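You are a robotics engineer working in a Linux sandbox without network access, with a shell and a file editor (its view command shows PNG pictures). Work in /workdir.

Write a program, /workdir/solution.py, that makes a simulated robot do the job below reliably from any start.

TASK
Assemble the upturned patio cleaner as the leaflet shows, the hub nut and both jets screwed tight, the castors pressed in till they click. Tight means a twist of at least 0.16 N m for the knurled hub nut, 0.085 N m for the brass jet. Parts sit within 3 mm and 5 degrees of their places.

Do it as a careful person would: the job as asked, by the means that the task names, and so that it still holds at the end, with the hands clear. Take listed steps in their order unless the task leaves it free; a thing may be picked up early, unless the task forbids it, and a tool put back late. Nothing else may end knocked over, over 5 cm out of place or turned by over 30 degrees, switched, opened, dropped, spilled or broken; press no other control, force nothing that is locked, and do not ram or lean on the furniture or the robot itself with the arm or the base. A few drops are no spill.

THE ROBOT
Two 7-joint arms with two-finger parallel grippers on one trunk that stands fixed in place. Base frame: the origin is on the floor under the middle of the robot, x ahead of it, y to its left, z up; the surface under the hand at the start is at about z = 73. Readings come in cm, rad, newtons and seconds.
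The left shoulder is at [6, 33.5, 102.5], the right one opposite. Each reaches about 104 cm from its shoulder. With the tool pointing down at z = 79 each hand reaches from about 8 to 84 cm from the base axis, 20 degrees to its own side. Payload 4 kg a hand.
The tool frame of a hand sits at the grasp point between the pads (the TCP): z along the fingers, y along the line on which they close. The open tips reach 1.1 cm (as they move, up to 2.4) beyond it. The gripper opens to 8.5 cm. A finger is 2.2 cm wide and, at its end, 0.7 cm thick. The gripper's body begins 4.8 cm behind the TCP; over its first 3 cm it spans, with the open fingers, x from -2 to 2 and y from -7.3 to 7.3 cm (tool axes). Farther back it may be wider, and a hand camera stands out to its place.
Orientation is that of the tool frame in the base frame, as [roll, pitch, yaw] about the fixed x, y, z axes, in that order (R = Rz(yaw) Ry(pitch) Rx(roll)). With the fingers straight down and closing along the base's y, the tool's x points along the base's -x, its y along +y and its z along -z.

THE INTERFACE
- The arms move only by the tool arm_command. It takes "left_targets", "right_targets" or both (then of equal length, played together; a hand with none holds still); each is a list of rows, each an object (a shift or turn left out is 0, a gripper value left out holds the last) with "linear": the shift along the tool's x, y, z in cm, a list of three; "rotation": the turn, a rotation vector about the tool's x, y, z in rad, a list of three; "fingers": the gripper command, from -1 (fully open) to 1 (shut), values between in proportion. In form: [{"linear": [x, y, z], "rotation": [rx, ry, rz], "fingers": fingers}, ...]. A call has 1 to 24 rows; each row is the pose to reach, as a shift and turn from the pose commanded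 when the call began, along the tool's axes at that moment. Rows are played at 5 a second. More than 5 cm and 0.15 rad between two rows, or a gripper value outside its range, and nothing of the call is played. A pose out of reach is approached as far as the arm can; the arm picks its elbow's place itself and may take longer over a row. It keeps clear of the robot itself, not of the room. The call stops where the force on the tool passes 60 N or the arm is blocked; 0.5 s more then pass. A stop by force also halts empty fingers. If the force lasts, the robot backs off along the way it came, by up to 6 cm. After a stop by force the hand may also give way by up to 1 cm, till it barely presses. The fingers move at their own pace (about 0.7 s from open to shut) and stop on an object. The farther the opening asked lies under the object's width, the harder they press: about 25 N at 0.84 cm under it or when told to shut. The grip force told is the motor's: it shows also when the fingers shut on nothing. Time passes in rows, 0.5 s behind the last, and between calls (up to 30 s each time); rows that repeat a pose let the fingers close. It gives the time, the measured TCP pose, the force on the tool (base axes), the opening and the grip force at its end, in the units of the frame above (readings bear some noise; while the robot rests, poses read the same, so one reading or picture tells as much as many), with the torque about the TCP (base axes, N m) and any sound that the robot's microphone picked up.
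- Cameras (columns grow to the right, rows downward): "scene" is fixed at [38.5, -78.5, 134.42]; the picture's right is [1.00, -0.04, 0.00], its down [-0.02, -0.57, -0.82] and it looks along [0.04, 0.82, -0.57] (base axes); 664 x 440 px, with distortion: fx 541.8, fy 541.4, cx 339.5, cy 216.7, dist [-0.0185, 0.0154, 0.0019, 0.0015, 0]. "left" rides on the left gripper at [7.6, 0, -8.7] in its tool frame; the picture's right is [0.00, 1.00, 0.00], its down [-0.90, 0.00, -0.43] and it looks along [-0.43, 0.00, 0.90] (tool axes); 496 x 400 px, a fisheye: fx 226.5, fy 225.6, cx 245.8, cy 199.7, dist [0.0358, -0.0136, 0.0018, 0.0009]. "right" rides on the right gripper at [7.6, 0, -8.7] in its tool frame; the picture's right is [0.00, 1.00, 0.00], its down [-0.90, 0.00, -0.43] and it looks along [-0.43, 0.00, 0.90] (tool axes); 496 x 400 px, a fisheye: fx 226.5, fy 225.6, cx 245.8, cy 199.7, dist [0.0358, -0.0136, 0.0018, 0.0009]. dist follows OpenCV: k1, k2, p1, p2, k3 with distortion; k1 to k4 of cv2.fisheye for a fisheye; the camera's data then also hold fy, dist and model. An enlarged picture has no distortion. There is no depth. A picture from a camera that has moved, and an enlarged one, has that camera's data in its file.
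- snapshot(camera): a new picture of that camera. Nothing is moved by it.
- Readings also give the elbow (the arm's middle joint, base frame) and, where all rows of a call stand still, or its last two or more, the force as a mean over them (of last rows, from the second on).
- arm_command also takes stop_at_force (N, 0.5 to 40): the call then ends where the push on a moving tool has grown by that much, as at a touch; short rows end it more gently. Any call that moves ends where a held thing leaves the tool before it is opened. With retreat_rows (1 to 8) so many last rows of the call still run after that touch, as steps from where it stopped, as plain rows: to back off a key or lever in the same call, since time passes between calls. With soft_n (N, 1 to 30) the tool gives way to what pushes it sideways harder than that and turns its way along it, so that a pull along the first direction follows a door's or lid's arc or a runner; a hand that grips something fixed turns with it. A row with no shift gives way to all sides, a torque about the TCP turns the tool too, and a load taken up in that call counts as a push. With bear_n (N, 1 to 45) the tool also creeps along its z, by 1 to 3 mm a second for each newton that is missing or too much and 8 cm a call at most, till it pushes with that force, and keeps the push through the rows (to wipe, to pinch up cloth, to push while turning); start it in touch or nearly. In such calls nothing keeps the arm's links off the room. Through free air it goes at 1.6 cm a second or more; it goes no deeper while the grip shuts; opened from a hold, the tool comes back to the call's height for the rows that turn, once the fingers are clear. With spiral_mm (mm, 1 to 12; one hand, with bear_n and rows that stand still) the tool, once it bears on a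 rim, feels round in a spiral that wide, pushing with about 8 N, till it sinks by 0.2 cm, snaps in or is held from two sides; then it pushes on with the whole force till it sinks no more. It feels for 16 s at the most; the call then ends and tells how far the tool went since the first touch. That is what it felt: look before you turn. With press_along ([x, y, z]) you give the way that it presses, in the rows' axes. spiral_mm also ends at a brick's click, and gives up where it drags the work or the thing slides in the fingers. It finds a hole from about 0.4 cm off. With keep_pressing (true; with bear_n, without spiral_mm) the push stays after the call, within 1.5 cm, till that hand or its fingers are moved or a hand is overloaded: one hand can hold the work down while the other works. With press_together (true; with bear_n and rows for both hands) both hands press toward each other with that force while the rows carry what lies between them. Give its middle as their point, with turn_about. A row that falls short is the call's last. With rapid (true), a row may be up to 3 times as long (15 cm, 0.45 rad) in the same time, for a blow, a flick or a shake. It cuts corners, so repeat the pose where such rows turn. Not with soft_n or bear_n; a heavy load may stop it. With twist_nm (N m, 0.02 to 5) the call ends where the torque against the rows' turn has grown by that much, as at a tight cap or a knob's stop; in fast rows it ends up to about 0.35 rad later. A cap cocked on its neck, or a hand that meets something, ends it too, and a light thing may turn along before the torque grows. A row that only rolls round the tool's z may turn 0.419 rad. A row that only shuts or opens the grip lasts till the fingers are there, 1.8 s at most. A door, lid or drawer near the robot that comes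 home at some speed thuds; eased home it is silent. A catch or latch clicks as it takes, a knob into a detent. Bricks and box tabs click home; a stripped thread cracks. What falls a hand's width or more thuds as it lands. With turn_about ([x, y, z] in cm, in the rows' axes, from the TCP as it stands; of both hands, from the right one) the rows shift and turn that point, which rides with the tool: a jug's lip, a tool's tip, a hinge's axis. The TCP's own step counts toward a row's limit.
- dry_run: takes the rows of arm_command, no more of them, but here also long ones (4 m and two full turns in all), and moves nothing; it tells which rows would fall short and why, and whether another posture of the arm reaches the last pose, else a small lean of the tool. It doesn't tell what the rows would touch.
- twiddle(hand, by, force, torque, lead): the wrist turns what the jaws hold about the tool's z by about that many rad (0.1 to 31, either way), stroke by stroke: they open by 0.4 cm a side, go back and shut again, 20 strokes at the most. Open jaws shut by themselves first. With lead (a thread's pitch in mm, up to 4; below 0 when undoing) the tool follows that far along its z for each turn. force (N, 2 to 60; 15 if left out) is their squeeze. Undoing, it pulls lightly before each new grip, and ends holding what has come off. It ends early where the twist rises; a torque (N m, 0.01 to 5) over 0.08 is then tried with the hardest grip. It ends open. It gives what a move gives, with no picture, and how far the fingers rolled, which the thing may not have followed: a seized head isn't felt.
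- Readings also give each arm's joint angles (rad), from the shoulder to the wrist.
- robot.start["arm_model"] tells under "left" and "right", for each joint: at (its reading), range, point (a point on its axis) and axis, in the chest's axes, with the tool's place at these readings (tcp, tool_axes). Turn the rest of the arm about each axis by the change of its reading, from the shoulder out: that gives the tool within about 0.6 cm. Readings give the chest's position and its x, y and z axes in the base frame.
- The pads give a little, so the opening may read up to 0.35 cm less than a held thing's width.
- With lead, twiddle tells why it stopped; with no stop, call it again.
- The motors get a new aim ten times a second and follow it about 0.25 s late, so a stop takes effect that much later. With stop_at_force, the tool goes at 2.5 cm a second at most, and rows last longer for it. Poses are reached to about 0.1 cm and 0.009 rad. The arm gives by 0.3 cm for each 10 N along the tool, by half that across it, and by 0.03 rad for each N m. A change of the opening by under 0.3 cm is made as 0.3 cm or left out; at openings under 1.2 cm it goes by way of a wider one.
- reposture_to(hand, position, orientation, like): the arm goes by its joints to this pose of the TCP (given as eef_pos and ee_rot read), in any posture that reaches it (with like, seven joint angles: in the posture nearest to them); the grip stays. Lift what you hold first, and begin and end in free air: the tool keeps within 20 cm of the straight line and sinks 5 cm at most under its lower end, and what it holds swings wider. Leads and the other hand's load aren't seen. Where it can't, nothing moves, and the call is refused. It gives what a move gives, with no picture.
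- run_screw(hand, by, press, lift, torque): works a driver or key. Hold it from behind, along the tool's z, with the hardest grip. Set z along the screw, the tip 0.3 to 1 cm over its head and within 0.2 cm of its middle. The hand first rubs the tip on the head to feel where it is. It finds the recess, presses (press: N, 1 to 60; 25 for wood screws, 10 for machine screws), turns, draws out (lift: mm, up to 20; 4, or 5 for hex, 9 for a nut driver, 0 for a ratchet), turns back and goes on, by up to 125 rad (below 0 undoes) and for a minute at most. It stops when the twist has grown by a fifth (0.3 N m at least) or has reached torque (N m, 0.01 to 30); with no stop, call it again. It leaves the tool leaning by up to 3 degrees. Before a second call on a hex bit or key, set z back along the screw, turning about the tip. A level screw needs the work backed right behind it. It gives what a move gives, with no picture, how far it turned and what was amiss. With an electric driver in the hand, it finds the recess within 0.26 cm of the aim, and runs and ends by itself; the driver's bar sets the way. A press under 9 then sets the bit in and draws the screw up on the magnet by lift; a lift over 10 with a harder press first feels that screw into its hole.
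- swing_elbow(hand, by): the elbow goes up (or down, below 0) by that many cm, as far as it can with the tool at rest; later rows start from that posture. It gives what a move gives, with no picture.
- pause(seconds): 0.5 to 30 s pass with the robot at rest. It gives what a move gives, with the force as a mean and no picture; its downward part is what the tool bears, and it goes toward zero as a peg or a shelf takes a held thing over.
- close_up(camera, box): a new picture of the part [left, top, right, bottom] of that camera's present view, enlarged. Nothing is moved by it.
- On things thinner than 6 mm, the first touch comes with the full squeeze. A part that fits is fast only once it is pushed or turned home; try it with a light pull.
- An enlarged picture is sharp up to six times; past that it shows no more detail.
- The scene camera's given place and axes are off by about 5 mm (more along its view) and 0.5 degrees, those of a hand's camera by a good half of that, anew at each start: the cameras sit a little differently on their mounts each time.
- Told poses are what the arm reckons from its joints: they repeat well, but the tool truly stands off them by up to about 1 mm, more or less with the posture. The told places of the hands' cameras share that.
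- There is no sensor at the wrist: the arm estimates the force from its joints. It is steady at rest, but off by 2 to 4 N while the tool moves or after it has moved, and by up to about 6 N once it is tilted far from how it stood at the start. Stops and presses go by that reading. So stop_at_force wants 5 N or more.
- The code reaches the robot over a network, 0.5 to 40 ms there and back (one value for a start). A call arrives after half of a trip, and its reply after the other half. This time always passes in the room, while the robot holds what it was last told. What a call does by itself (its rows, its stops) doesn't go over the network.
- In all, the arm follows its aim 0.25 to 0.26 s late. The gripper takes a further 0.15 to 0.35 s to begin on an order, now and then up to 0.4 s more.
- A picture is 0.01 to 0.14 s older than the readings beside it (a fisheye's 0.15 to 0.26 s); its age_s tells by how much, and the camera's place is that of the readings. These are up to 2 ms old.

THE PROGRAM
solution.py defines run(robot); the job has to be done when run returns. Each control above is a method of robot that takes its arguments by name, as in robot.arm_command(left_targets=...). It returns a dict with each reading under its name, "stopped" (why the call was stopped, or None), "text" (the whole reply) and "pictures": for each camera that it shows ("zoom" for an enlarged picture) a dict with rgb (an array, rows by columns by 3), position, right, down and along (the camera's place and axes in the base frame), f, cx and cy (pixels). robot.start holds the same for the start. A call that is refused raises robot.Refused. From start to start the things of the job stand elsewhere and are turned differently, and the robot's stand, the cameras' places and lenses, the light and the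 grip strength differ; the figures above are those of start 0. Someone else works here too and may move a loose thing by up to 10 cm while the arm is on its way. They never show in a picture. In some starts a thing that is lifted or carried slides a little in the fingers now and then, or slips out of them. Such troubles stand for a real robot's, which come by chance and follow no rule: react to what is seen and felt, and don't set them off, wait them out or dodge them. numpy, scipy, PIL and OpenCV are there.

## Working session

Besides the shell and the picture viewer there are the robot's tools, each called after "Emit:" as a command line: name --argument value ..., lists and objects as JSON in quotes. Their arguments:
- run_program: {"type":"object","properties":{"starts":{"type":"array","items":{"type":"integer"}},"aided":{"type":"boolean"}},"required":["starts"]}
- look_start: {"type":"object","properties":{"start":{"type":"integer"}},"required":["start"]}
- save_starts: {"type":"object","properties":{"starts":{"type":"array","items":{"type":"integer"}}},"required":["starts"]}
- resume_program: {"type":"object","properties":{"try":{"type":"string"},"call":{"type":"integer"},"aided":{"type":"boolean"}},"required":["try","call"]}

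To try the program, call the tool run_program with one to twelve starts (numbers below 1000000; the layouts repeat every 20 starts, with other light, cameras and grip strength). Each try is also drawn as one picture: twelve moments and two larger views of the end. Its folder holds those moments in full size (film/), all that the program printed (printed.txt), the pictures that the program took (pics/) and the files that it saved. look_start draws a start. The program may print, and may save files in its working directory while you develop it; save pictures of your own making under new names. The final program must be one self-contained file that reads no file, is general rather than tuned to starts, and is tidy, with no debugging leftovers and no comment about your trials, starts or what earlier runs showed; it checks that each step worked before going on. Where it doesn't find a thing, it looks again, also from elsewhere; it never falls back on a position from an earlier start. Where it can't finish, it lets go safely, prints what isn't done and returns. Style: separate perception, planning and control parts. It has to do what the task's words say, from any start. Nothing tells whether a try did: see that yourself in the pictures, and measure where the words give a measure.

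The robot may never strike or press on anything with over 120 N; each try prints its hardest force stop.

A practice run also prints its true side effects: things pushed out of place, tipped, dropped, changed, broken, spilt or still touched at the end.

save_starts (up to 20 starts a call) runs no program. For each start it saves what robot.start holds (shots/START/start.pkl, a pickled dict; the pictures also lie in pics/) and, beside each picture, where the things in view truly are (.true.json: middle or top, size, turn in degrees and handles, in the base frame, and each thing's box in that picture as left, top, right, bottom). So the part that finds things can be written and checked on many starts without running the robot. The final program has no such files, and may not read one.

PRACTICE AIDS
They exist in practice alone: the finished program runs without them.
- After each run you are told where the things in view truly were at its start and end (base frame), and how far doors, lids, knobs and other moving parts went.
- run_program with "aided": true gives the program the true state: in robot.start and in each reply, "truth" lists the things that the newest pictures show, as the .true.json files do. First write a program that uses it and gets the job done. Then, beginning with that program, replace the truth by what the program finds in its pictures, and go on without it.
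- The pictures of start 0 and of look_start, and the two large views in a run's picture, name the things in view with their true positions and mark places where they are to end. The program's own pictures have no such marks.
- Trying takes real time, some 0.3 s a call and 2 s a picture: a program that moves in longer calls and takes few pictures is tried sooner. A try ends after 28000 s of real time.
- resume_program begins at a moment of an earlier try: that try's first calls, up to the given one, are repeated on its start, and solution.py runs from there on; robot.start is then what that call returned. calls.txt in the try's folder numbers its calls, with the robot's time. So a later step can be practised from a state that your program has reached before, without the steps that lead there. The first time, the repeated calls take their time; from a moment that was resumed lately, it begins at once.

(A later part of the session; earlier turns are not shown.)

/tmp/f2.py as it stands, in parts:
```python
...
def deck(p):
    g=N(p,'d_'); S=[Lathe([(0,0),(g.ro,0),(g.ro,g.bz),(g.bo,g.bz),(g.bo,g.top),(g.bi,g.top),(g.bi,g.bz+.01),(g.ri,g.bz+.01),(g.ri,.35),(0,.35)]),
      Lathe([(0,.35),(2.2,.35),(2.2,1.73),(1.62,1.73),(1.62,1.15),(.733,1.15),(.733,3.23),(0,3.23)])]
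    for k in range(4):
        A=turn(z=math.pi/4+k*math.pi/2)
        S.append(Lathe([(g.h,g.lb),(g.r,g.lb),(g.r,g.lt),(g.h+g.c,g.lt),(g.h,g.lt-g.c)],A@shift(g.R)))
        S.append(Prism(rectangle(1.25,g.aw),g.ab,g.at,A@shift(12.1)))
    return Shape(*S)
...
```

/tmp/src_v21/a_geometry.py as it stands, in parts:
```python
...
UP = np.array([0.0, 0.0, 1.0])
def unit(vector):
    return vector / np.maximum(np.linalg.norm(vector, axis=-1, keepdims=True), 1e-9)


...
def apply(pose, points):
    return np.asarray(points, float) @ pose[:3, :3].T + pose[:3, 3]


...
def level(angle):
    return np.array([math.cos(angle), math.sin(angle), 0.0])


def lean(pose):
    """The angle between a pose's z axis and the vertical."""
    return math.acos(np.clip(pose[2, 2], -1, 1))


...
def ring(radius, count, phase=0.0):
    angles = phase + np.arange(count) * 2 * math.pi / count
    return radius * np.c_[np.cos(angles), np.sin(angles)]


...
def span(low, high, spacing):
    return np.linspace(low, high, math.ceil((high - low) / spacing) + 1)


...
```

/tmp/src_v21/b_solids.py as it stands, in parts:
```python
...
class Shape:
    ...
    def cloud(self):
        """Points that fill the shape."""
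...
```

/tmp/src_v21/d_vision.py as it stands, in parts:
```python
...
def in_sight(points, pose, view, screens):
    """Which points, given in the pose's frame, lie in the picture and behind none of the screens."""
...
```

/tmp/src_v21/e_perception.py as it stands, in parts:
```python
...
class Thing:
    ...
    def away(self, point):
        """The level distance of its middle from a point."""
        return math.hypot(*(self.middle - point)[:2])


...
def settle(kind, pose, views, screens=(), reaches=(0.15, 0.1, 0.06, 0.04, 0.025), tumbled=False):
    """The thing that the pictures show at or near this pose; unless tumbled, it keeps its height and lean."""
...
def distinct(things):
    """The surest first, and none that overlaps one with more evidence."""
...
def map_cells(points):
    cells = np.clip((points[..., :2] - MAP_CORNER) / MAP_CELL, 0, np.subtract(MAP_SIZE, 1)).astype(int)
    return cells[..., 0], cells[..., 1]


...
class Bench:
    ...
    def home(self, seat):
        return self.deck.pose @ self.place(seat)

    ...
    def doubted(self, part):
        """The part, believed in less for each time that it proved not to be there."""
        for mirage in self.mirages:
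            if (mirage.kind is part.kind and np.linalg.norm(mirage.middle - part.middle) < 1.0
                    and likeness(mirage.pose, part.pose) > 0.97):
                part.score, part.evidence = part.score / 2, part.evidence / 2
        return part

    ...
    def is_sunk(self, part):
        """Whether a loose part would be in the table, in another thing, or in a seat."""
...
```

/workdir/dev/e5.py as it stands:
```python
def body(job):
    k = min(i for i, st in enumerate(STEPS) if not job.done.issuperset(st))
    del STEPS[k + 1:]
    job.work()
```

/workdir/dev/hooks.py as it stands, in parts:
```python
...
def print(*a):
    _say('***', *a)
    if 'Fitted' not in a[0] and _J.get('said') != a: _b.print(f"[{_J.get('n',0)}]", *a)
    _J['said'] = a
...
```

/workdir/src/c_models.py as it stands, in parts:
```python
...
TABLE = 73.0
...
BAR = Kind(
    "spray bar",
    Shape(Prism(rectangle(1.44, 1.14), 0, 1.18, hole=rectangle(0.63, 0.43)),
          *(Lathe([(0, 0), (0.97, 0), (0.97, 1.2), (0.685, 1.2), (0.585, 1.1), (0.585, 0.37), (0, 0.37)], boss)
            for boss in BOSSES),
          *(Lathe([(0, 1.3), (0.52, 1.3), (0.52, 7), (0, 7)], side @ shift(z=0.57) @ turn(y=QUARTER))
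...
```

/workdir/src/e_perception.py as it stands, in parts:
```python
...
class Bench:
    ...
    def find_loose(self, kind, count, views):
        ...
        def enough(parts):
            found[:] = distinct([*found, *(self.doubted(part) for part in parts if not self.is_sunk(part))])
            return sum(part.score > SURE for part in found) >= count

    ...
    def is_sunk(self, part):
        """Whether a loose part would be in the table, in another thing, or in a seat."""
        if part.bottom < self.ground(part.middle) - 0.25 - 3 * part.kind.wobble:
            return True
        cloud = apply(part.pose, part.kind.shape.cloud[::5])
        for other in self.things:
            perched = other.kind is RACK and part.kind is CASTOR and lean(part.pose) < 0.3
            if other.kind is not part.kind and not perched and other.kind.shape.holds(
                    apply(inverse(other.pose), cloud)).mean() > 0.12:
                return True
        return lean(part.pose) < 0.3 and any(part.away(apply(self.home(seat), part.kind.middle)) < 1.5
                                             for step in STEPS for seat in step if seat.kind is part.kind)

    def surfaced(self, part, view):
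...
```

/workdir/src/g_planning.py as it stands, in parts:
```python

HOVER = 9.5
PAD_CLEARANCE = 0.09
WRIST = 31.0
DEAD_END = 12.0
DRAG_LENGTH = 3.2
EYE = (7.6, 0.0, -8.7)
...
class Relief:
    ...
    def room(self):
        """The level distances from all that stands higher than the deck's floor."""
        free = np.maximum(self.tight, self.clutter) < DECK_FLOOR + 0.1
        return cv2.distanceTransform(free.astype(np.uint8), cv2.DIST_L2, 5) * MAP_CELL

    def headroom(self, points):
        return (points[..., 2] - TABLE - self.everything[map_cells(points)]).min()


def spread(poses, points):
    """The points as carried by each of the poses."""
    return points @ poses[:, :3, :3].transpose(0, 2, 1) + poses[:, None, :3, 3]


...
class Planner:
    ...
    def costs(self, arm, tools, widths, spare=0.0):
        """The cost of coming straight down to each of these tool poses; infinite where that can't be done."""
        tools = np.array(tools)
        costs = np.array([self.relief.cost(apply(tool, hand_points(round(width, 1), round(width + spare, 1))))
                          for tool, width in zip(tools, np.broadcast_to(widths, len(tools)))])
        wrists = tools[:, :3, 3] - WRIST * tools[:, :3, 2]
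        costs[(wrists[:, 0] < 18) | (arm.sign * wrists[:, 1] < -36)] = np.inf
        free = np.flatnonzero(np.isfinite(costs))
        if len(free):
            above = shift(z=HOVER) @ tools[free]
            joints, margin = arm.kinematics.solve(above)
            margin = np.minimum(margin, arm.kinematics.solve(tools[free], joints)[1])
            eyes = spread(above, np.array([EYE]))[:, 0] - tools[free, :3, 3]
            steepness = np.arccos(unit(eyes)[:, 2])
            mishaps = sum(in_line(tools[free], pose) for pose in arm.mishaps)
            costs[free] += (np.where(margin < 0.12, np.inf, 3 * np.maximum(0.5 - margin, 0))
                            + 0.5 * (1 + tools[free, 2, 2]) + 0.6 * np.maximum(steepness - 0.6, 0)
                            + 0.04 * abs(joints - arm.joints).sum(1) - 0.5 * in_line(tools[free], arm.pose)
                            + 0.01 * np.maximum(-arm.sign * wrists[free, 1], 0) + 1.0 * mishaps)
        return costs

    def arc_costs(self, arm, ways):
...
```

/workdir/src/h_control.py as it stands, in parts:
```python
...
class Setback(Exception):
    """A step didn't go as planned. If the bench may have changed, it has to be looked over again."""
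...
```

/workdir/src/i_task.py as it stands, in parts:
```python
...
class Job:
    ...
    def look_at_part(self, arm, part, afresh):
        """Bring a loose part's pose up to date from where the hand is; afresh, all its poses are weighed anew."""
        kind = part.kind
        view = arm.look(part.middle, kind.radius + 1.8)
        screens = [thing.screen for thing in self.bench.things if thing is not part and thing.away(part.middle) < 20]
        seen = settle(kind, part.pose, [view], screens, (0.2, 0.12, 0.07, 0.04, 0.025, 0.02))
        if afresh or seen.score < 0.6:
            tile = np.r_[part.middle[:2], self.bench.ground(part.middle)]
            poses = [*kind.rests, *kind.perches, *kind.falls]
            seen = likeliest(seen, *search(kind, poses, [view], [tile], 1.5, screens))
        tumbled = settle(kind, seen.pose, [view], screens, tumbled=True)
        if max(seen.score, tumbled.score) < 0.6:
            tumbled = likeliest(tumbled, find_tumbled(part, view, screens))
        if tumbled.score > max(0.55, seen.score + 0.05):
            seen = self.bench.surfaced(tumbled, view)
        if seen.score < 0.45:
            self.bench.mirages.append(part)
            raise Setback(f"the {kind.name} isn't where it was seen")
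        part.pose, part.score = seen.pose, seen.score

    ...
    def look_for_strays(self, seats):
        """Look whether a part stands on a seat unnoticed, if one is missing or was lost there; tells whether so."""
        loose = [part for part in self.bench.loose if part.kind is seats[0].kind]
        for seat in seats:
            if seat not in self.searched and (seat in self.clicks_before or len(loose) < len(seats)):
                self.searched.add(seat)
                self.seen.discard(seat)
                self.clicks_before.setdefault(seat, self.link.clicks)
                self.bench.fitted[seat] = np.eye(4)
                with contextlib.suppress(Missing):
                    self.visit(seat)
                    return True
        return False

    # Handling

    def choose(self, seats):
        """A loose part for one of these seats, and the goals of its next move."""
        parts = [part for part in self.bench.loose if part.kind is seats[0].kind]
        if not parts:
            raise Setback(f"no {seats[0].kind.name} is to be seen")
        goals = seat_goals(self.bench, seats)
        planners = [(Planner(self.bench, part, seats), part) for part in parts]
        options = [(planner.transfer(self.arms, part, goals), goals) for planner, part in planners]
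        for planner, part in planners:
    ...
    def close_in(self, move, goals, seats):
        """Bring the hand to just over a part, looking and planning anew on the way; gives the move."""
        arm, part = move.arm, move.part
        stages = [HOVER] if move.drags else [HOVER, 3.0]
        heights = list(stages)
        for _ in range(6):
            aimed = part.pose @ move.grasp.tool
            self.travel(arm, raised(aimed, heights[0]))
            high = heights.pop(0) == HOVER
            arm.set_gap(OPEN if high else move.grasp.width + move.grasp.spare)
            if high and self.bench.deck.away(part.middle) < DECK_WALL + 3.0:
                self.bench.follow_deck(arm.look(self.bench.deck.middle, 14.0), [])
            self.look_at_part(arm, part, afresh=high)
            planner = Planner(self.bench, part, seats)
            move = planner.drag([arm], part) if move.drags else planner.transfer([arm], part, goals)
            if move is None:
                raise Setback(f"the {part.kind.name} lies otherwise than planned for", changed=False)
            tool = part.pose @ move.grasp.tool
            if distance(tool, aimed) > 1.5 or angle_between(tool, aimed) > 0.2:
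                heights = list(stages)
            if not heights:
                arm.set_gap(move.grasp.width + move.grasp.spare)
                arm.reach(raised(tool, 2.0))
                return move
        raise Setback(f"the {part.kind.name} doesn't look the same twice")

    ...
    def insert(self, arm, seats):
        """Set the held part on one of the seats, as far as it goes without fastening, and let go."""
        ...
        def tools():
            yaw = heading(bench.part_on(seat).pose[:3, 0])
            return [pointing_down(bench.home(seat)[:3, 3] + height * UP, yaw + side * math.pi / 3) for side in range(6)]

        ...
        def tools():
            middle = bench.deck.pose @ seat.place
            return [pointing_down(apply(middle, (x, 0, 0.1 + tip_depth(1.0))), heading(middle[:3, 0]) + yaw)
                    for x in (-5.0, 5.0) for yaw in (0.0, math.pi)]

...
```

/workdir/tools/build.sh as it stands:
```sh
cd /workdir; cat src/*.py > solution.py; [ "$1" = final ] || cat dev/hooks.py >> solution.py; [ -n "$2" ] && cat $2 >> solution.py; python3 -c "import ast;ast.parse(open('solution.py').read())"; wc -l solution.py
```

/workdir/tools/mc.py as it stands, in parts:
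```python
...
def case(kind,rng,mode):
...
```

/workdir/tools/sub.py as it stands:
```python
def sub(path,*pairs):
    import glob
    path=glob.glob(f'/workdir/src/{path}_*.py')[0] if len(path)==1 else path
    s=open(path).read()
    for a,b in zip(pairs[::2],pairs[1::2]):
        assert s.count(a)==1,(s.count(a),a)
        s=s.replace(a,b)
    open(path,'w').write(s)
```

```bash
cd /workdir && cut -c1-260 runs/025_start33/log.txt; python3 tools/res.py 022_start31 824 dev/e5.py
```

```text
[403 484s c-0] CHOOSE blue collar [46.46 19.89 74.4 ] left cost -8.55 w0.00 grasp 0.19 spare 0.0 pick tilt 0d camyaw -90 place tilt 0d camyaw -90 [46.21 22.79 74.4 ] DRAG
[404 508s c0]    TRUE patio cleaner deck [48.8  7.4 75.9] -90.0 tilt 0
[404 508s c0]    TRUE ball bearing [48.8  7.5 74.8] -31.0 tilt 0
[404 508s c0]    TRUE seal collar [46.5 19.9 74.4] -41.0 tilt 90
[404 508s c0]    TRUE spray bar [44.5 34.9 73.6] 11.0 tilt 0
[404 508s c0]    TRUE knurled hub nut [32.3 15.8 73.7] -124.0 tilt 0
[404 508s c0]    TRUE castor [35.5 26.5 74. ] 61.0 tilt 92
[404 508s c0]    TRUE castor [31.2 -0.8 74. ] 99.0 tilt 92
[404 508s c0]    TRUE castor [ 57.5 -12.   74. ] -108.0 tilt 92
[404 508s c0]    TRUE castor [ 32.1 -12.5  74. ] -20.0 tilt 92
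[404 508s c0]    TRUE brass jet [ 51.1 -15.8  73.8] -28.0 tilt 90
[404 508s c0]    TRUE brass jet [ 38.2 -13.6  73.8] -88.0 tilt 90
[411 518s c1]  part blue collar s0.69 lean 91 [46.41 19.91 74.4 ] [-0.06  0.02 -0.   -0.    0.   -0.02]
[415 532s c1]    TRUE seal collar [46.3 20.2 73.4] 13.0 tilt 0
[415 532s c1]    arm_command {'bear_n': 8.0} [46.93, 23.94, 76.01] F [-0.2, 0.0, 2.1] gap 0.0 
[416 534s c4] CHOOSE blue collar [46.41 23.11 74.4 ] left cost 2.99 w2.80 grasp 1.65 spare 1.4 pick tilt 45d camyaw 49 place tilt 46u camyaw -120 [46. 25. 73.] STOPOVER
[422 548s c5]  part blue collar s0.69 lean 91 [46.41 23.11 74.4 ] [0. 0. 0. 0. 0. 0.]
[422 548s c5] *** Setback: the blue collar isn't where it was seen
[482 586s c10]  seat s0.67 [-0.03  0.06  0.12 -0.   -0.   -0.  ] deckz 72.96 | deck s0.81 [0.01 0.08 0.05 0.  ] play 0.0
[482 586s c10]  seat s0.62 [ 0.06 -0.03  0.2  -0.   -0.01 -0.  ] deckz 73.04 | deck s0.81 [0.01 0.08 0.05 0.  ] play 0.0
[482 586s c10]  seat s0.78 [-0.02  0.09  0.08 -0.   -0.    0.  ] deckz 72.91 | deck s0.81 [0.01 0.08 0.05 0.  ] play 0.0
[482 586s c11] survey True votes 0.4 
      deck 48.7,7.4,75.7 90 lean 0 s0.80 
      castor rack 46.9,-8.2,74.1 -0 lean 0 s0.90 
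      blue collar 46.2,20.2,73.4 -2 lean 0 s0.75
[482 586s c11] CHOOSE blue collar [46.21 20.25 73.39] left cost 2.96 w2.80 grasp 1.05 spare 1.4 pick tilt 0u camyaw -77 place tilt 0d camyaw -75 [48.73  7.42 75.32] seat
[490 603s c12]  part blue collar s0.90 lean 0 [46.21 20.25 73.39] [-0.  0. -0.  0.  0.  0.]
[494 610s c13]  part blue collar s0.90 lean 0 [46.21 20.25 73.39] [0. 0. 0. 0. 0. 0.]
[494 610s c13] *** Setback: the blue collar isn't where it was seen
[557 651s c19]  seat s0.67 [-0.03  0.03  0.08 -0.01 -0.    0.  ] deckz 72.93 | deck s0.81 [0.02 0.04 0.07 0.  ] play 0.0
[557 651s c19]  seat s0.80 [ 0.01  0.07  0.05 -0.   -0.01  0.  ] deckz 72.91 | deck s0.81 [0.02 0.04 0.07 0.  ] play 0.0
[557 651s c19]  seat s0.72 [-0.01 -0.06  0.15 -0.01 -0.01  0.  ] deckz 73.00 | deck s0.81 [0.02 0.04 0.07 0.  ] play 0.0
[557 651s c34] survey True votes 0.44 
      deck 48.7,7.5,75.7 90 lean 1 s0.75 
      castor rack 46.9,-8.2,74.1 -0 lean 0 s0.90 
      blue collar 46.2,20.2,73.3 -5 lean 1 s0.41
[557 651s c38] CHOOSE blue collar [46.16 20.17 73.29] left cost 4.70 w2.81 grasp 1.24 spare 1.4 pick tilt 0d camyaw 105 place tilt 1d camyaw -70 [46. 25. 73.] STOPOVER
[564 692s c38]  part blue collar s0.93 lean 1 [46.25 20.28 73.28] [ 0.09  0.11 -0.   -0.   -0.    0.02]
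[564 692s c39] *** Setback: the blue collar lies otherwise than planned for
[564 692s c53] CHOOSE blue collar [46.25 20.28 73.28] left cost -8.78 w0.00 grasp 0.42 spare 0.0 pick tilt 0d camyaw 90 place tilt 0d camyaw 90 [46.24 23.48 72.9 ] DRAG
[568 710s c54]  part blue collar s0.95 lean 1 [46.28 20.32 73.28] [ 0.03  0.04 -0.   -0.   -0.    0.01]
[572 724s c54]    TRUE seal collar [46.5 23.2 73.4] 13.0 tilt 0
[572 724s c54]    arm_command {'bear_n': 8.0} [45.9, 24.61, 76.12] F [0.7, -2.5, 7.9] gap 0.0 
[573 725s c54] CHOOSE blue collar [46.28 23.52 73.28] left cost 0.77 w2.80 grasp 1.21 spare 1.4 pick tilt 1d camyaw 87 place tilt 0u camyaw 75 [48.76  7.58 75.45] seat
[577 730s c55]  part blue collar s0.97 lean 1 [46.29 23.34 73.28] [ 0.02 -0.18  0.   -0.   -0.    0.02]
[581 737s c55]  part blue collar s0.92 lean 1 [46.29 23.36 73.29] [-0.01  0.02  0.   -0.   -0.    0.03]
[588 746s c56]  held s0.91 [-0.05 -0.02  0.06 -0.01 -0.   -0.  ] gap [2.79]
[590 746s c56]  seat s0.88 [ 0.04  0.02 -0.01 -0.    0.    0.  ] deckz 72.90 | deck s0.70 [-0.03 -0.06 -0.06 -0.  ] play 0.0
[593 749s c56]  held s0.90 [-0.03 -0.01 -0.02 -0.    0.   -0.  ] gap [2.79]
[595 749s c57]  seat s0.83 [ 0.03  0.03 -0.05 -0.    0.    0.01] deckz 72.89 | deck s0.63 [-0.05 -0.02  0.04 -0.  ] play 0.0
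[598 757s c57]    arm_command {'bear_n': 15.0} [48.81, 7.57, 77.88] F [-2.4, 1.5, 15.6] gap 2.79 
[598 757s c57]  release [-0.09 -0.03 -0.06] F [-2.4, 1.5, 15.6]
[599 759s c57]    TRUE seal collar [48.8  7.5 75.9] -2.0 tilt 0
[603 761s c57]  seat s0.78 [ 0.04  0.02  0.    0.    0.   -0.  ] deckz 72.96 | deck s0.63 [-0.02 -0.03  0.07  0.  ] play 0.0
[603 761s c57]  stance blue collar [ 0.01  0.01 -0.04] lean 0.006 yaw -102 s0.88
[603 761s c57] *** Fitted: blue collar
2484 solution.py
```

Emit:
resume_program --try "022_start31" --call 824 --aided true

```text
start 31: the program ran to its end; ended at 1857 s after 397 calls; force stops 0; side effects: none; picture: runs/026_start31/film.png
truly, at the start (base frame, cm): patio cleaner deck middle [42.5, -7.2, 75.9], turned -89.0 degrees; ball bearing middle [40.7, 25.9, 73.6], turned 155.0 degrees; seal collar middle [41.7, 12.8, 73.4], turned 145.0 degrees; spray bar middle [34.3, 20.1, 73.6], turned -2.0 degrees; knurled hub nut middle [30.6, 9.6, 73.7], turned -115.0 degrees; castor middle [46.0, -31.7, 74.0], turned 173.0 degrees; castor middle [24.0, -1.7, 74.0], turned 167.0 degrees; castor middle [27.7, -25.8, 74.0], turned -98.0 degrees; castor middle [38.9, -31.2, 74.0], turned -163.0 degrees; brass jet middle [25.0, -7.8, 73.8], turned 73.0 degrees; brass jet middle [54.4, -22.7, 73.8], turned 3.0 degrees; hollow dowel middle [51.5, -39.0, 73.6], turned -90.0 degrees; cup seal middle [44.8, -38.8, 73.4], turned -90.0 degrees; hollow dowel middle [51.5, -45.5, 73.6], turned -90.0 degrees; seal retainer middle [44.7, -45.4, 73.5], turned -90.0 degrees; cup seal middle [37.9, -39.1, 73.4], turned -90.0 degrees
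truly, at the end (base frame, cm): patio cleaner deck middle [42.6, -7.2, 75.9], turned -89.0 degrees; ball bearing middle [42.6, -7.2, 74.8], turned -115.0 degrees; seal collar middle [42.6, -7.1, 75.9], turned 137.0 degrees; spray bar middle [42.6, -7.2, 76.9], turned -92.0 degrees; knurled hub nut middle [42.6, -7.2, 78.3], turned -130.0 degrees; castor middle [46.0, -31.7, 74.0], turned 173.0 degrees; castor middle [24.0, -1.7, 74.0], turned 167.0 degrees; castor middle [27.7, -25.8, 74.0], turned -98.0 degrees; castor middle [38.9, -31.2, 74.0], turned -163.0 degrees; brass jet middle [42.3, -15.0, 77.7], turned -2.0 degrees; brass jet middle [42.9, -1.4, 74.2], turned -4.0 degrees; leaflet middle [69.3, -3.0, 86.3], turned -95.0 degrees; grease tin middle [48.5, 27.3, 73.8], turned -75.0 degrees; alloy pump head middle [31.0, -62.0, 75.5], turned -90.0 degrees; seal retainer middle [31.5, -45.2, 73.5], turned -90.0 degrees; seal retainer middle [38.1, -45.7, 73.5], turned -90.0 degrees
truly, parts that move: brown mailer right inner wall turns from 90 (shut) to 0 (open) degrees: -0 at the start, -0 to -0 on the way, -0 at the end; brown mailer right wall top turns from 90 (shut) to 0 (open) degrees: -0 at the start, -0 to -0 on the way, -0 at the end; brown mailer right front ear turns from 90 (shut) to 0 (open) degrees: -0 at the start, -0 to -0 on the way, -0 at the end; brown mailer right outer wall turns from 90 (shut) to 0 (open) degrees: -0 at the start, -0 to -0 on the way, -0 at the end; brown mailer right back ear turns from 90 (shut) to 0 (open) degrees: 0 at the start, 0 to 0 on the way, 0 at the end; brown mailer right lid wing turns from 90 (shut) to 0 (open) degrees: 0 at the start, 0 to 0 on the way, 0 at the end; brown mailer lid turns from 90 (shut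) to 0 (open) degrees: -0 at the start, -0 to -0 on the way, -0 at the end; brown mailer tuck flap turns from 90 (shut) to 0 (open) degrees: -0 at the start, -0 to -0 on the way, -0 at the end
[839] Setback: the brass jet isn't where it was seen
[898] Setback: there is no way to take the brass jet
[1157] Setback: the brass jet isn't where it was seen
[1221] Setback: no brass jet is to be seen
```

```bash
cd /workdir && cut -c1-260 runs/026_start31/log.txt | head -70
```

```text
[824 1375s c-0] CHOOSE brass jet [ 42.66 -15.04  78.  ] right cost -4.02 w0.00 grasp 0.10 spare 0.0 pick tilt 0d camyaw -23 place tilt 0d camyaw -23 [ 45.52 -13.8   78.97] DRAG
[825 1384s c0]    TRUE patio cleaner deck [42.6 -7.2 75.9] -89.0 tilt 0
[825 1384s c0]    TRUE ball bearing [42.6 -7.2 74.8] -115.0 tilt 180
[825 1384s c0]    TRUE seal collar [42.6 -7.1 75.9] 137.0 tilt 0
[825 1384s c0]    TRUE spray bar [42.5 -7.2 76.9] -90.0 tilt 2
[825 1384s c0]    TRUE knurled hub nut [42.6 -7.2 78.3] -130.0 tilt 0
[825 1384s c0]    TRUE castor [ 46.  -31.7  74. ] 173.0 tilt 92
[825 1384s c0]    TRUE castor [24.  -1.7 74. ] 167.0 tilt 92
[825 1384s c0]    TRUE castor [ 27.7 -25.8  74. ] -98.0 tilt 92
[825 1384s c0]    TRUE castor [ 38.9 -31.2  74. ] -163.0 tilt 92
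[825 1384s c0]    TRUE brass jet [ 42.6 -15.   77.7] -1.0 tilt 2
[825 1384s c0]    TRUE brass jet [42.9 -1.4 74.2] -4.0 tilt 90
[828 1385s c1]  part brass jet s0.62 lean 175 [ 42.66 -15.1   78.  ] [ 0.   -0.06 -0.   -0.    0.   -0.  ]
[832 1400s c1]    arm_command {'bear_n': 8.0} [40.02, -13.81, 80.09] F [-0.4, 2.6, 3.3] gap 0.0 
[833 1401s c6] CHOOSE brass jet [ 39.7  -13.88  78.  ] right cost 5.87 w1.85 grasp 1.67 spare 1.4 pick tilt 18u camyaw 91 place tilt 23d camyaw -89 [ 54.08 -31.64  74.76] STOPOVER
[839 1417s c9]  part brass jet s0.62 lean 175 [ 39.7  -13.88  78.  ] [0. 0. 0. 0. 0. 0.]
[839 1417s c9] *** Setback: the brass jet isn't where it was seen
[898 1456s c15]  seat s0.69 [-0.01  0.02  0.17 -0.   -0.01 -0.  ] deckz 73.12 | deck s0.75 [ 0.03  0.19  0.07 -0.  ] play -2.5
[898 1456s c15]  seat s0.64 [-0.01 -0.    0.11 -0.   -0.01 -0.  ] deckz 73.06 | deck s0.75 [ 0.03  0.19  0.07 -0.  ] play -2.5
[898 1456s c15]  seat s0.66 [ 0.01  0.07  0.01  0.01 -0.01 -0.  ] deckz 72.96 | deck s0.75 [ 0.03  0.19  0.07 -0.  ] play -2.5
[898 1456s c68] survey True votes 0.58 
      deck 42.7,-7.2,75.8 91 lean 1 s0.59 
      castor rack 42.0,-23.0,74.1 0 lean 4 s0.88 
      brass jet 43.0,-1.5,74.1 174 lean 90 s0.46
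[898 1456s c74] *** Setback: there is no way to take the brass jet
[957 1519s c80]  seat s0.66 [ 0.03 -0.05  0.18  0.02 -0.02 -0.  ] deckz 73.07 | deck s0.75 [ 0.03  0.19  0.07 -0.  ] play -2.5
[957 1519s c80]  seat s0.68 [ 0.01 -0.05  0.2   0.02  0.   -0.01] deckz 73.09 | deck s0.75 [ 0.03  0.19  0.07 -0.  ] play -2.5
[957 1519s c80]  seat s0.66 [-0.12 -0.    0.07  0.02 -0.01 -0.01] deckz 72.95 | deck s0.75 [ 0.03  0.19  0.07 -0.  ] play -2.5
[957 1519s c107] survey True votes 0.58 
      deck 42.6,-7.2,75.7 91 lean 1 s0.59 
      castor rack 42.0,-23.0,74.1 0 lean 4 s0.88 
      brass jet 43.1,-1.4,74.0 179 lean 90 s0.48
[957 1519s c112] *** Setback: there is no way to take the brass jet
[1016 1583s c119]  seat s0.62 [-0.   -0.02  0.11  0.01 -0.02 -0.  ] deckz 73.06 | deck s0.75 [ 0.03  0.19  0.07 -0.  ] play -2.5
[1016 1583s c119]  seat s0.67 [-0.01 -0.01  0.09  0.01 -0.   -0.  ] deckz 73.05 | deck s0.75 [ 0.03  0.19  0.07 -0.  ] play -2.5
[1016 1583s c119]  seat s0.67 [-0.14  0.08 -0.04  0.02 -0.01 -0.01] deckz 72.91 | deck s0.75 [ 0.03  0.19  0.07 -0.  ] play -2.5
[1016 1583s c156] survey True votes 0.58 
      deck 42.7,-7.2,75.8 91 lean 1 s0.58 
      castor rack 42.0,-23.0,74.1 0 lean 4 s0.88 
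      brass jet 43.1,-1.3,74.2 -89 lean 140 s0.56
[1016 1583s c169] *** Setback: there is no way to take the brass jet
[1076 1650s c175]  seat s0.68 [-0.01  0.    0.14  0.   -0.01 -0.  ] deckz 73.11 | deck s0.75 [ 0.03  0.19  0.07 -0.  ] play -2.5
[1076 1650s c175]  seat s0.65 [ 0.   -0.    0.08  0.   -0.01 -0.  ] deckz 73.05 | deck s0.75 [ 0.03  0.19  0.07 -0.  ] play -2.5
[1076 1650s c175]  seat s0.67 [-0.02  0.04  0.01  0.01 -0.01 -0.  ] deckz 72.98 | deck s0.75 [ 0.03  0.19  0.07 -0.  ] play -2.5
[1076 1650s c217] survey True votes 0.58 
      deck 42.7,-7.2,75.8 91 lean 1 s0.59 
      castor rack 42.0,-23.0,74.1 0 lean 4 s0.88 
      brass jet 43.0,-1.5,74.1 178 lean 90 s0.45
[1076 1650s c222] *** Setback: there is no way to take the brass jet
[1135 1715s c228]  seat s0.65 [ 0.04 -0.05  0.19  0.02 -0.02 -0.  ] deckz 73.07 | deck s0.75 [ 0.03  0.19  0.07 -0.  ] play -2.5
[1135 1715s c229]  seat s0.69 [ 0.07 -0.07  0.19  0.02  0.   -0.01] deckz 73.07 | deck s0.75 [ 0.03  0.19  0.07 -0.  ] play -2.5
[1135 1715s c229]  seat s0.66 [-0.08  0.    0.05  0.02 -0.   -0.01] deckz 72.93 | deck s0.75 [ 0.03  0.19  0.07 -0.  ] play -2.5
[1135 1715s c263] survey True votes 0.58 
      deck 42.6,-7.2,75.7 91 lean 1 s0.57 
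      castor rack 42.0,-23.0,74.1 0 lean 4 s0.88 
      brass jet 42.1,-15.0,78.6 5 lean 179 s0.51
[1135 1715s c272] CHOOSE brass jet [ 42.11 -15.    78.59] right cost -4.60 w0.00 grasp 0.12 spare 0.0 pick tilt 0d camyaw 67 place tilt 0d camyaw 67 [ 39.17 -13.77  79.56] DRAG
[1143 1757s c275]  part brass jet s0.80 lean 8 [ 42.67 -14.12  80.06] [ 0.57  0.88  1.47 -3.   -0.05 -0.01]
[1147 1763s c277]  part brass jet s0.73 lean 6 [ 42.77 -14.07  80.01] [ 0.1   0.05 -0.06 -0.06 -0.06  0.02]
[1151 1778s c277]    arm_command {'bear_n': 8.0} [45.94, -12.57, 77.71] F [-1.3, 2.9, 2.4] gap 0.0 
[1152 1779s c277] CHOOSE brass jet [ 45.73 -12.85  80.01] right cost 0.23 w1.60 grasp 0.11 spare 1.4 pick tilt 1u camyaw 58 place tilt 6d camyaw 88 [42.9   0.74 76.78] seat
[1157 1786s c280]  part brass jet s0.73 lean 6 [ 45.73 -12.85  80.01] [0. 0. 0. 0. 0. 0.]
[1157 1786s c280] *** Setback: the brass jet isn't where it was seen
[1216 1822s c287]  seat s0.61 [ 0.01 -0.02  0.14  0.02 -0.02 -0.  ] deckz 73.09 | deck s0.74 [-0.05 -0.04 -0.03  0.  ] play -2.1
[1216 1822s c287]  seat s0.69 [-0.03 -0.01  0.08  0.01 -0.   -0.  ] deckz 73.04 | deck s0.74 [-0.05 -0.04 -0.03  0.  ] play -2.1
[1216 1822s c287]  seat s0.67 [-0.14  0.09  0.03  0.02 -0.   -0.01] deckz 72.98 | deck s0.74 [-0.05 -0.04 -0.03  0.  ] play -2.1
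[1216 1822s c338] survey True votes 0.58 
      deck 42.6,-7.2,75.8 91 lean 1 s0.58 
      castor rack 42.0,-23.0,74.1 0 lean 4 s0.88
[1221 1856s c339]  seat s0.83 [ 0.02  0.    0.03 -0.    0.   -0.01] deckz 72.98 | deck s0.66 [-0.08  0.08 -0.01 -0.01] play -2.1
```

```bash
cd /workdir && cat > /tmp/mm.py <<'E'
import sys,cv2,glob,numpy as np
ims=[]
for a in sys.argv[1:]:
    run,n=a.split(':'); 
    for f in sorted(glob.glob(f'/workdir/runs/{run}/v{int(n):04d}_*.jpg')):
        im=cv2.imread(f); ims.append(cv2.resize(im,(400,round(400*im.shape[0]/im.shape[1]))))
h=max(i.shape[0] for i in ims); ims=[np.pad(i,((0,h-i.shape[0]),(0,0),(0,0))) for i in ims]
while len(ims)%4 and len(ims)>4: ims.append(ims[0]*0)
cv2.imwrite('/tmp/m.png',np.vstack([np.hstack(ims[i:i+4]) for i in range(0,len(ims),4)]))
E
cp /tmp/mm.py tools/mm.py; python3 tools/mm.py 025_start33:490 025_start33:494 026_start31:828 026_start31:1143
```

```text
(no output)
```

View /tmp/m.png

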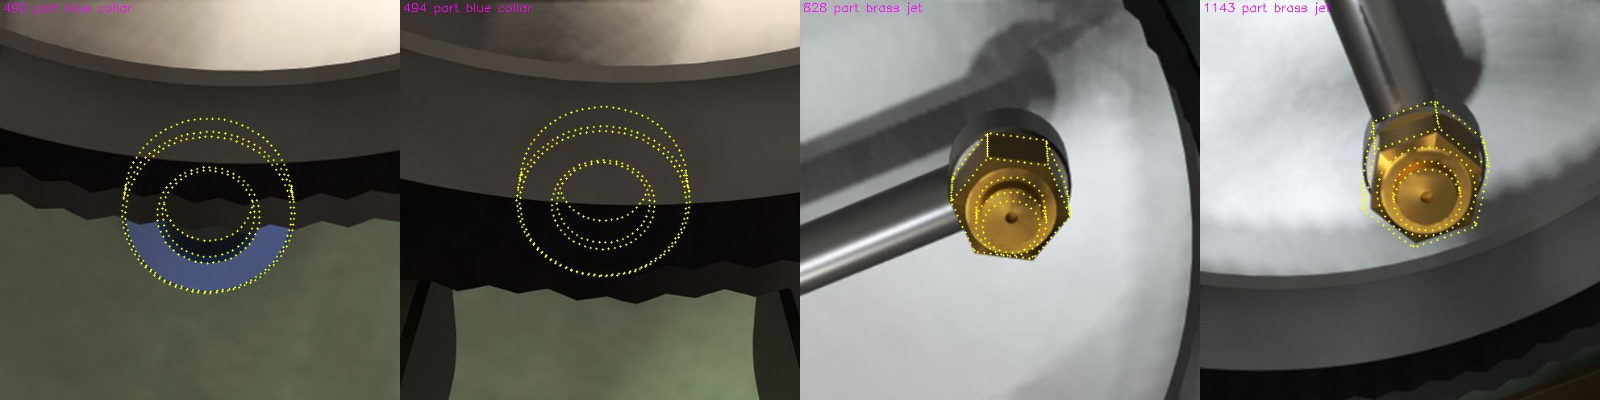

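```bash
cd /workdir && python3 - <<'E'
import sys; sys.path.insert(0,'tools')
from sub import sub
sub('e','''            found[:] = distinct([*found, *(self.doubted(part) for part in parts if not self.is_sunk(part))])
''','''            parts = [self.doubted(part) for part in parts if not self.is_sunk(part) and not self.is_seated(part)]
            found[:] = distinct([*found, *parts])
''',
'''        """Whether a loose part would be in the table, in another thing, or in a seat."""
''','''        """Whether a loose part would be in the table or in another thing."""
''',
'''        return lean(part.pose) < 0.3 and any(part.away(apply(self.home(seat), part.kind.middle)) < 1.5
                                             for step in STEPS for seat in step if seat.kind is part.kind)
''','''        return False

    def is_seated(self, part):
        """Whether what was taken for a loose part is one on its seat."""
        for seat in (seat for step in STEPS for seat in step if seat.kind is part.kind):
            middle = apply(self.home(seat), part.kind.middle)
            if part.away(middle) < 1.5 and lean(part.pose) < 0.3 and part.middle[2] > middle[2] - 1.2:
                return True
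            if part.away(middle) < 2.5 and seat in self.fitted and part.middle[2] > middle[2] - 1.2:
                return True
        return False
''')
sub('g','''    def headroom(self, points):
''','''    def blocking(self, starts, ends):
        """How far something stands up into each of these lines of sight."""
        points = starts + span(0.05, 0.6, 0.025)[:, None, None] * (ends - starts)
        return np.clip((self.tight[map_cells(points)] + TABLE - points[..., 2]).max(0), 0, 2)

    def headroom(self, points):
''',
'''            eyes = spread(above, np.array([EYE]))[:, 0] - tools[free, :3, 3]
            steepness = np.arccos(unit(eyes)[:, 2])
''','''            eyes, tips = spread(tools[free], np.array([EYE, (0.0, 0.0, 1.8)])).swapaxes(0, 1)
            steepness = np.arccos(unit(eyes + HOVER * UP - tools[free, :3, 3])[:, 2])
''',
'''                            + 0.01 * np.maximum(-arm.sign * wrists[free, 1], 0) + 1.0 * mishaps)
''','''                            + 0.01 * np.maximum(-arm.sign * wrists[free, 1], 0) + 1.0 * mishaps
                            + self.relief.blocking(tips, eyes + CLOSE_LOOK * UP))
''',
'''HOVER = 9.5
''','''HOVER = 9.5
CLOSE_LOOK = 3.0
''')
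sub('i','''[HOVER, 3.0]''','''[HOVER, CLOSE_LOOK]''',
'''        seen = settle(kind, part.pose, [view], screens, (0.2, 0.12, 0.07, 0.04, 0.025, 0.02))
''','''        if in_sight(kind.shape.cloud[::20], part.pose, view, screens).mean() < 0.2:
            if afresh:
                raise Setback(f"the {kind.name} is hidden from the hand's camera", changed=False)
            return
        seen = settle(kind, part.pose, [view], screens, (0.2, 0.12, 0.07, 0.04, 0.025, 0.02))
''',
'''        if seen.score < 0.45:
''','''        if seen.score < 0.45 or self.bench.is_seated(seen) and not self.bench.is_seated(part):
''')
E
grep -n "doesn't sit right" -B6 -A3 src/i_task.py | head -30
export OMP_NUM_THREADS=1 OPENBLAS_NUM_THREADS=1; cat > /tmp/b.py <<'E'
import sys; sys.path.insert(0,'/workdir/tools')
from mc import *
for mode in sys.argv[1:]:
  for i in range(10):
    r=case(BAR,np.random.default_rng([i,len(mode),3]),mode)
    if not r: continue
    J,t,seats=r; J.bench.loose.append(t); t0=time.time()
    try: m,g=J.choose(seats); c='>' if m.drags else 'S' if m.goal.seat else 'd' if m.cost<DEAD_END else 'e'; c+=f' {m.cost:.1f}'
    except Setback: c='x'
    print(mode,i,c,'lean',round(math.degrees(lean(t.pose))),'r',round(J.bench.deck.away(t.middle),1),t.middle,f'{time.time()-t0:.0f}s',flush=True)
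E
(timeout 500 python3 /tmp/b.py out > /tmp/a.txt 2>&1 &); timeout 500 python3 /tmp/b.py in rack; sleep 3; cat /tmp/a.txt
```

```text
145-        seen = find_seated(seat, bench.home(seat), heading(bench.fitted.pop(seat)[:3, 0]), view, screens)
146-        if seen.score < 0.4:
147-            raise Missing(f"the {seat.kind.name} isn't on its seat")
148-        stance = inverse(bench.home(seat)) @ seen.pose
149-        if math.hypot(*stance[:2, 3]) > 0.35 or stance[2, 3] > seat.slack + 0.35 or lean(stance) > 0.15:
150-            bench.loose.append(seen)
151:            raise Setback(f"the {seat.kind.name} doesn't sit right", changed=False)
152-        yaw = 0.0 if seat.kind is BAR else heading(stance[:3, 0])
153-        bench.fitted[seat] = shift(z=np.clip(stance[2, 3], 0, seat.slack)) @ turn(z=yaw)
154-        self.seen.add(seat)
in 1 S 1.5 lean 0 r 4.3 [53.53 -7.63 73.95] 0s
in 2 > -8.9 lean 0 r 5.7 [41.13 -2.59 73.95] 6s
in 3 e 13.7 lean 90 r 3.8 [44.27 12.21 74.49] 12s
in 4 > -10.2 lean 0 r 5.7 [53.85  8.15 73.95] 6s
in 5 S 1.4 lean 0 r 4.5 [42.44 -1.19 73.95] 0s
in 6 > -11.2 lean 90 r 4.4 [47.19 -9.29 74.49] 9s
in 7 S 1.4 lean 0 r 4.1 [52.84  7.87 73.95] 0s
in 8 > -7.7 lean 0 r 3.8 [39.26  6.4  73.95] 5s
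in 9 > -10.1 lean 0 r 5.9 [ 46.24 -10.35  73.95] 5s
rack 0 d 4.6 lean 0 r 22.5 [ 51.27 -12.73  73.6 ] 1s
rack 1 > -2.8 lean 0 r 13.3 [51.71 -4.29 73.6 ] 5s
rack 2 > -5.9 lean 90 r 17.6 [35.98 -4.16 74.14] 10s
rack 3 d 5.9 lean 0 r 20.6 [ 44.41 -12.72  73.6 ] 2s
rack 4 e 15.1 lean 90 r 21.6 [ 56.68 -14.16  74.14] 10s
rack 5 > -10.7 lean 90 r 21.8 [ 53.74 -10.95  74.14] 10s
rack 6 S 2.9 lean 0 r 17.5 [35.29 -3.51 73.6 ] 0s
rack 7 S 3.6 lean 0 r 23.1 [ 56.6  -27.73  73.6 ] 0s
rack 8 > -7.4 lean 0 r 24.6 [ 35.99 -26.07  73.6 ] 5s
rack 9 > -6.0 lean 90 r 14.7 [52.7  -5.45 74.14] 10s
out 0 e 16.3 lean 90 r 14.1 [61.9   6.14 74.14] 11s
out 1 > -7.8 lean 90 r 15.6 [32.74 10.76 74.14] 10s
out 2 > -10.8 lean 0 r 15.6 [46.86 17.69 73.6 ] 6s
out 3 > -8.0 lean 0 r 12.7 [52.55 19.51 73.6 ] 6s
out 4 d 4.7 lean 0 r 14.7 [29.17  6.81 73.6 ] 2s
out 5 > -12.0 lean 90 r 15.6 [51.79 22.7  74.14] 10s
out 6 > -9.5 lean 0 r 14.7 [56.04 20.82 73.6 ] 6s
out 7 > -6.5 lean 90 r 12.2 [54.72 -6.09 74.14] 9s
out 8 > -7.5 lean 0 r 12.8 [43.44 -9.14 73.6 ] 6s
out 9 > -10.6 lean 0 r 15.3 [53.3  12.45 73.6 ] 6s
```

```bash
cd /workdir && python3 - <<'E'
import sys; sys.path.insert(0,'tools')
from sub import sub
sub('g','''        ways = np.c_[ring(DRAG_LENGTH, 16), np.zeros(16)]
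        gains = [np.mean([np.sqrt(self.relief.room[map_cells(cloud + share * way)]) for share in (0.3, 0.6, 1.0)])
                 for way in ways]
''','''        ways = np.array([length * level(index * math.pi / 8) for length in DRAG_LENGTHS for index in range(16)])
        rooms = self.relief.room[map_cells(cloud + np.multiply.outer((0.4, 0.7, 1.0), ways[:, None]))]
        gains = np.where(rooms > 0, np.sqrt(rooms), -4.0).mean((0, 2))
''','DRAG_LENGTH = 3.2','DRAG_LENGTHS = (1.7, 3.2)')
E
export OMP_NUM_THREADS=1 OPENBLAS_NUM_THREADS=1; (timeout 400 python3 tools/mc.py BAR 6 in,out > /tmp/a.txt 2>&1 &) ; timeout 400 python3 tools/mc.py JET,CASTOR 6 inwall,outwall > /tmp/b.txt 2>&1; sleep 20; cat /tmp/a.txt /tmp/b.txt; pkill -f mc.py; sh tools/build.sh
```

```text
BAR in - S >S e >S S  4.1s
BAR out e >>>> >S >>S d >>>>  18.6s
JET inwall >d >S >d >S >e >d  12.8s
JET outwall >d >d >S >d >d >d  12.6s
CASTOR inwall >>d >d x >d >>d d  8.4s
CASTOR outwall d d d d d d  1.7s
2489 solution.py
```

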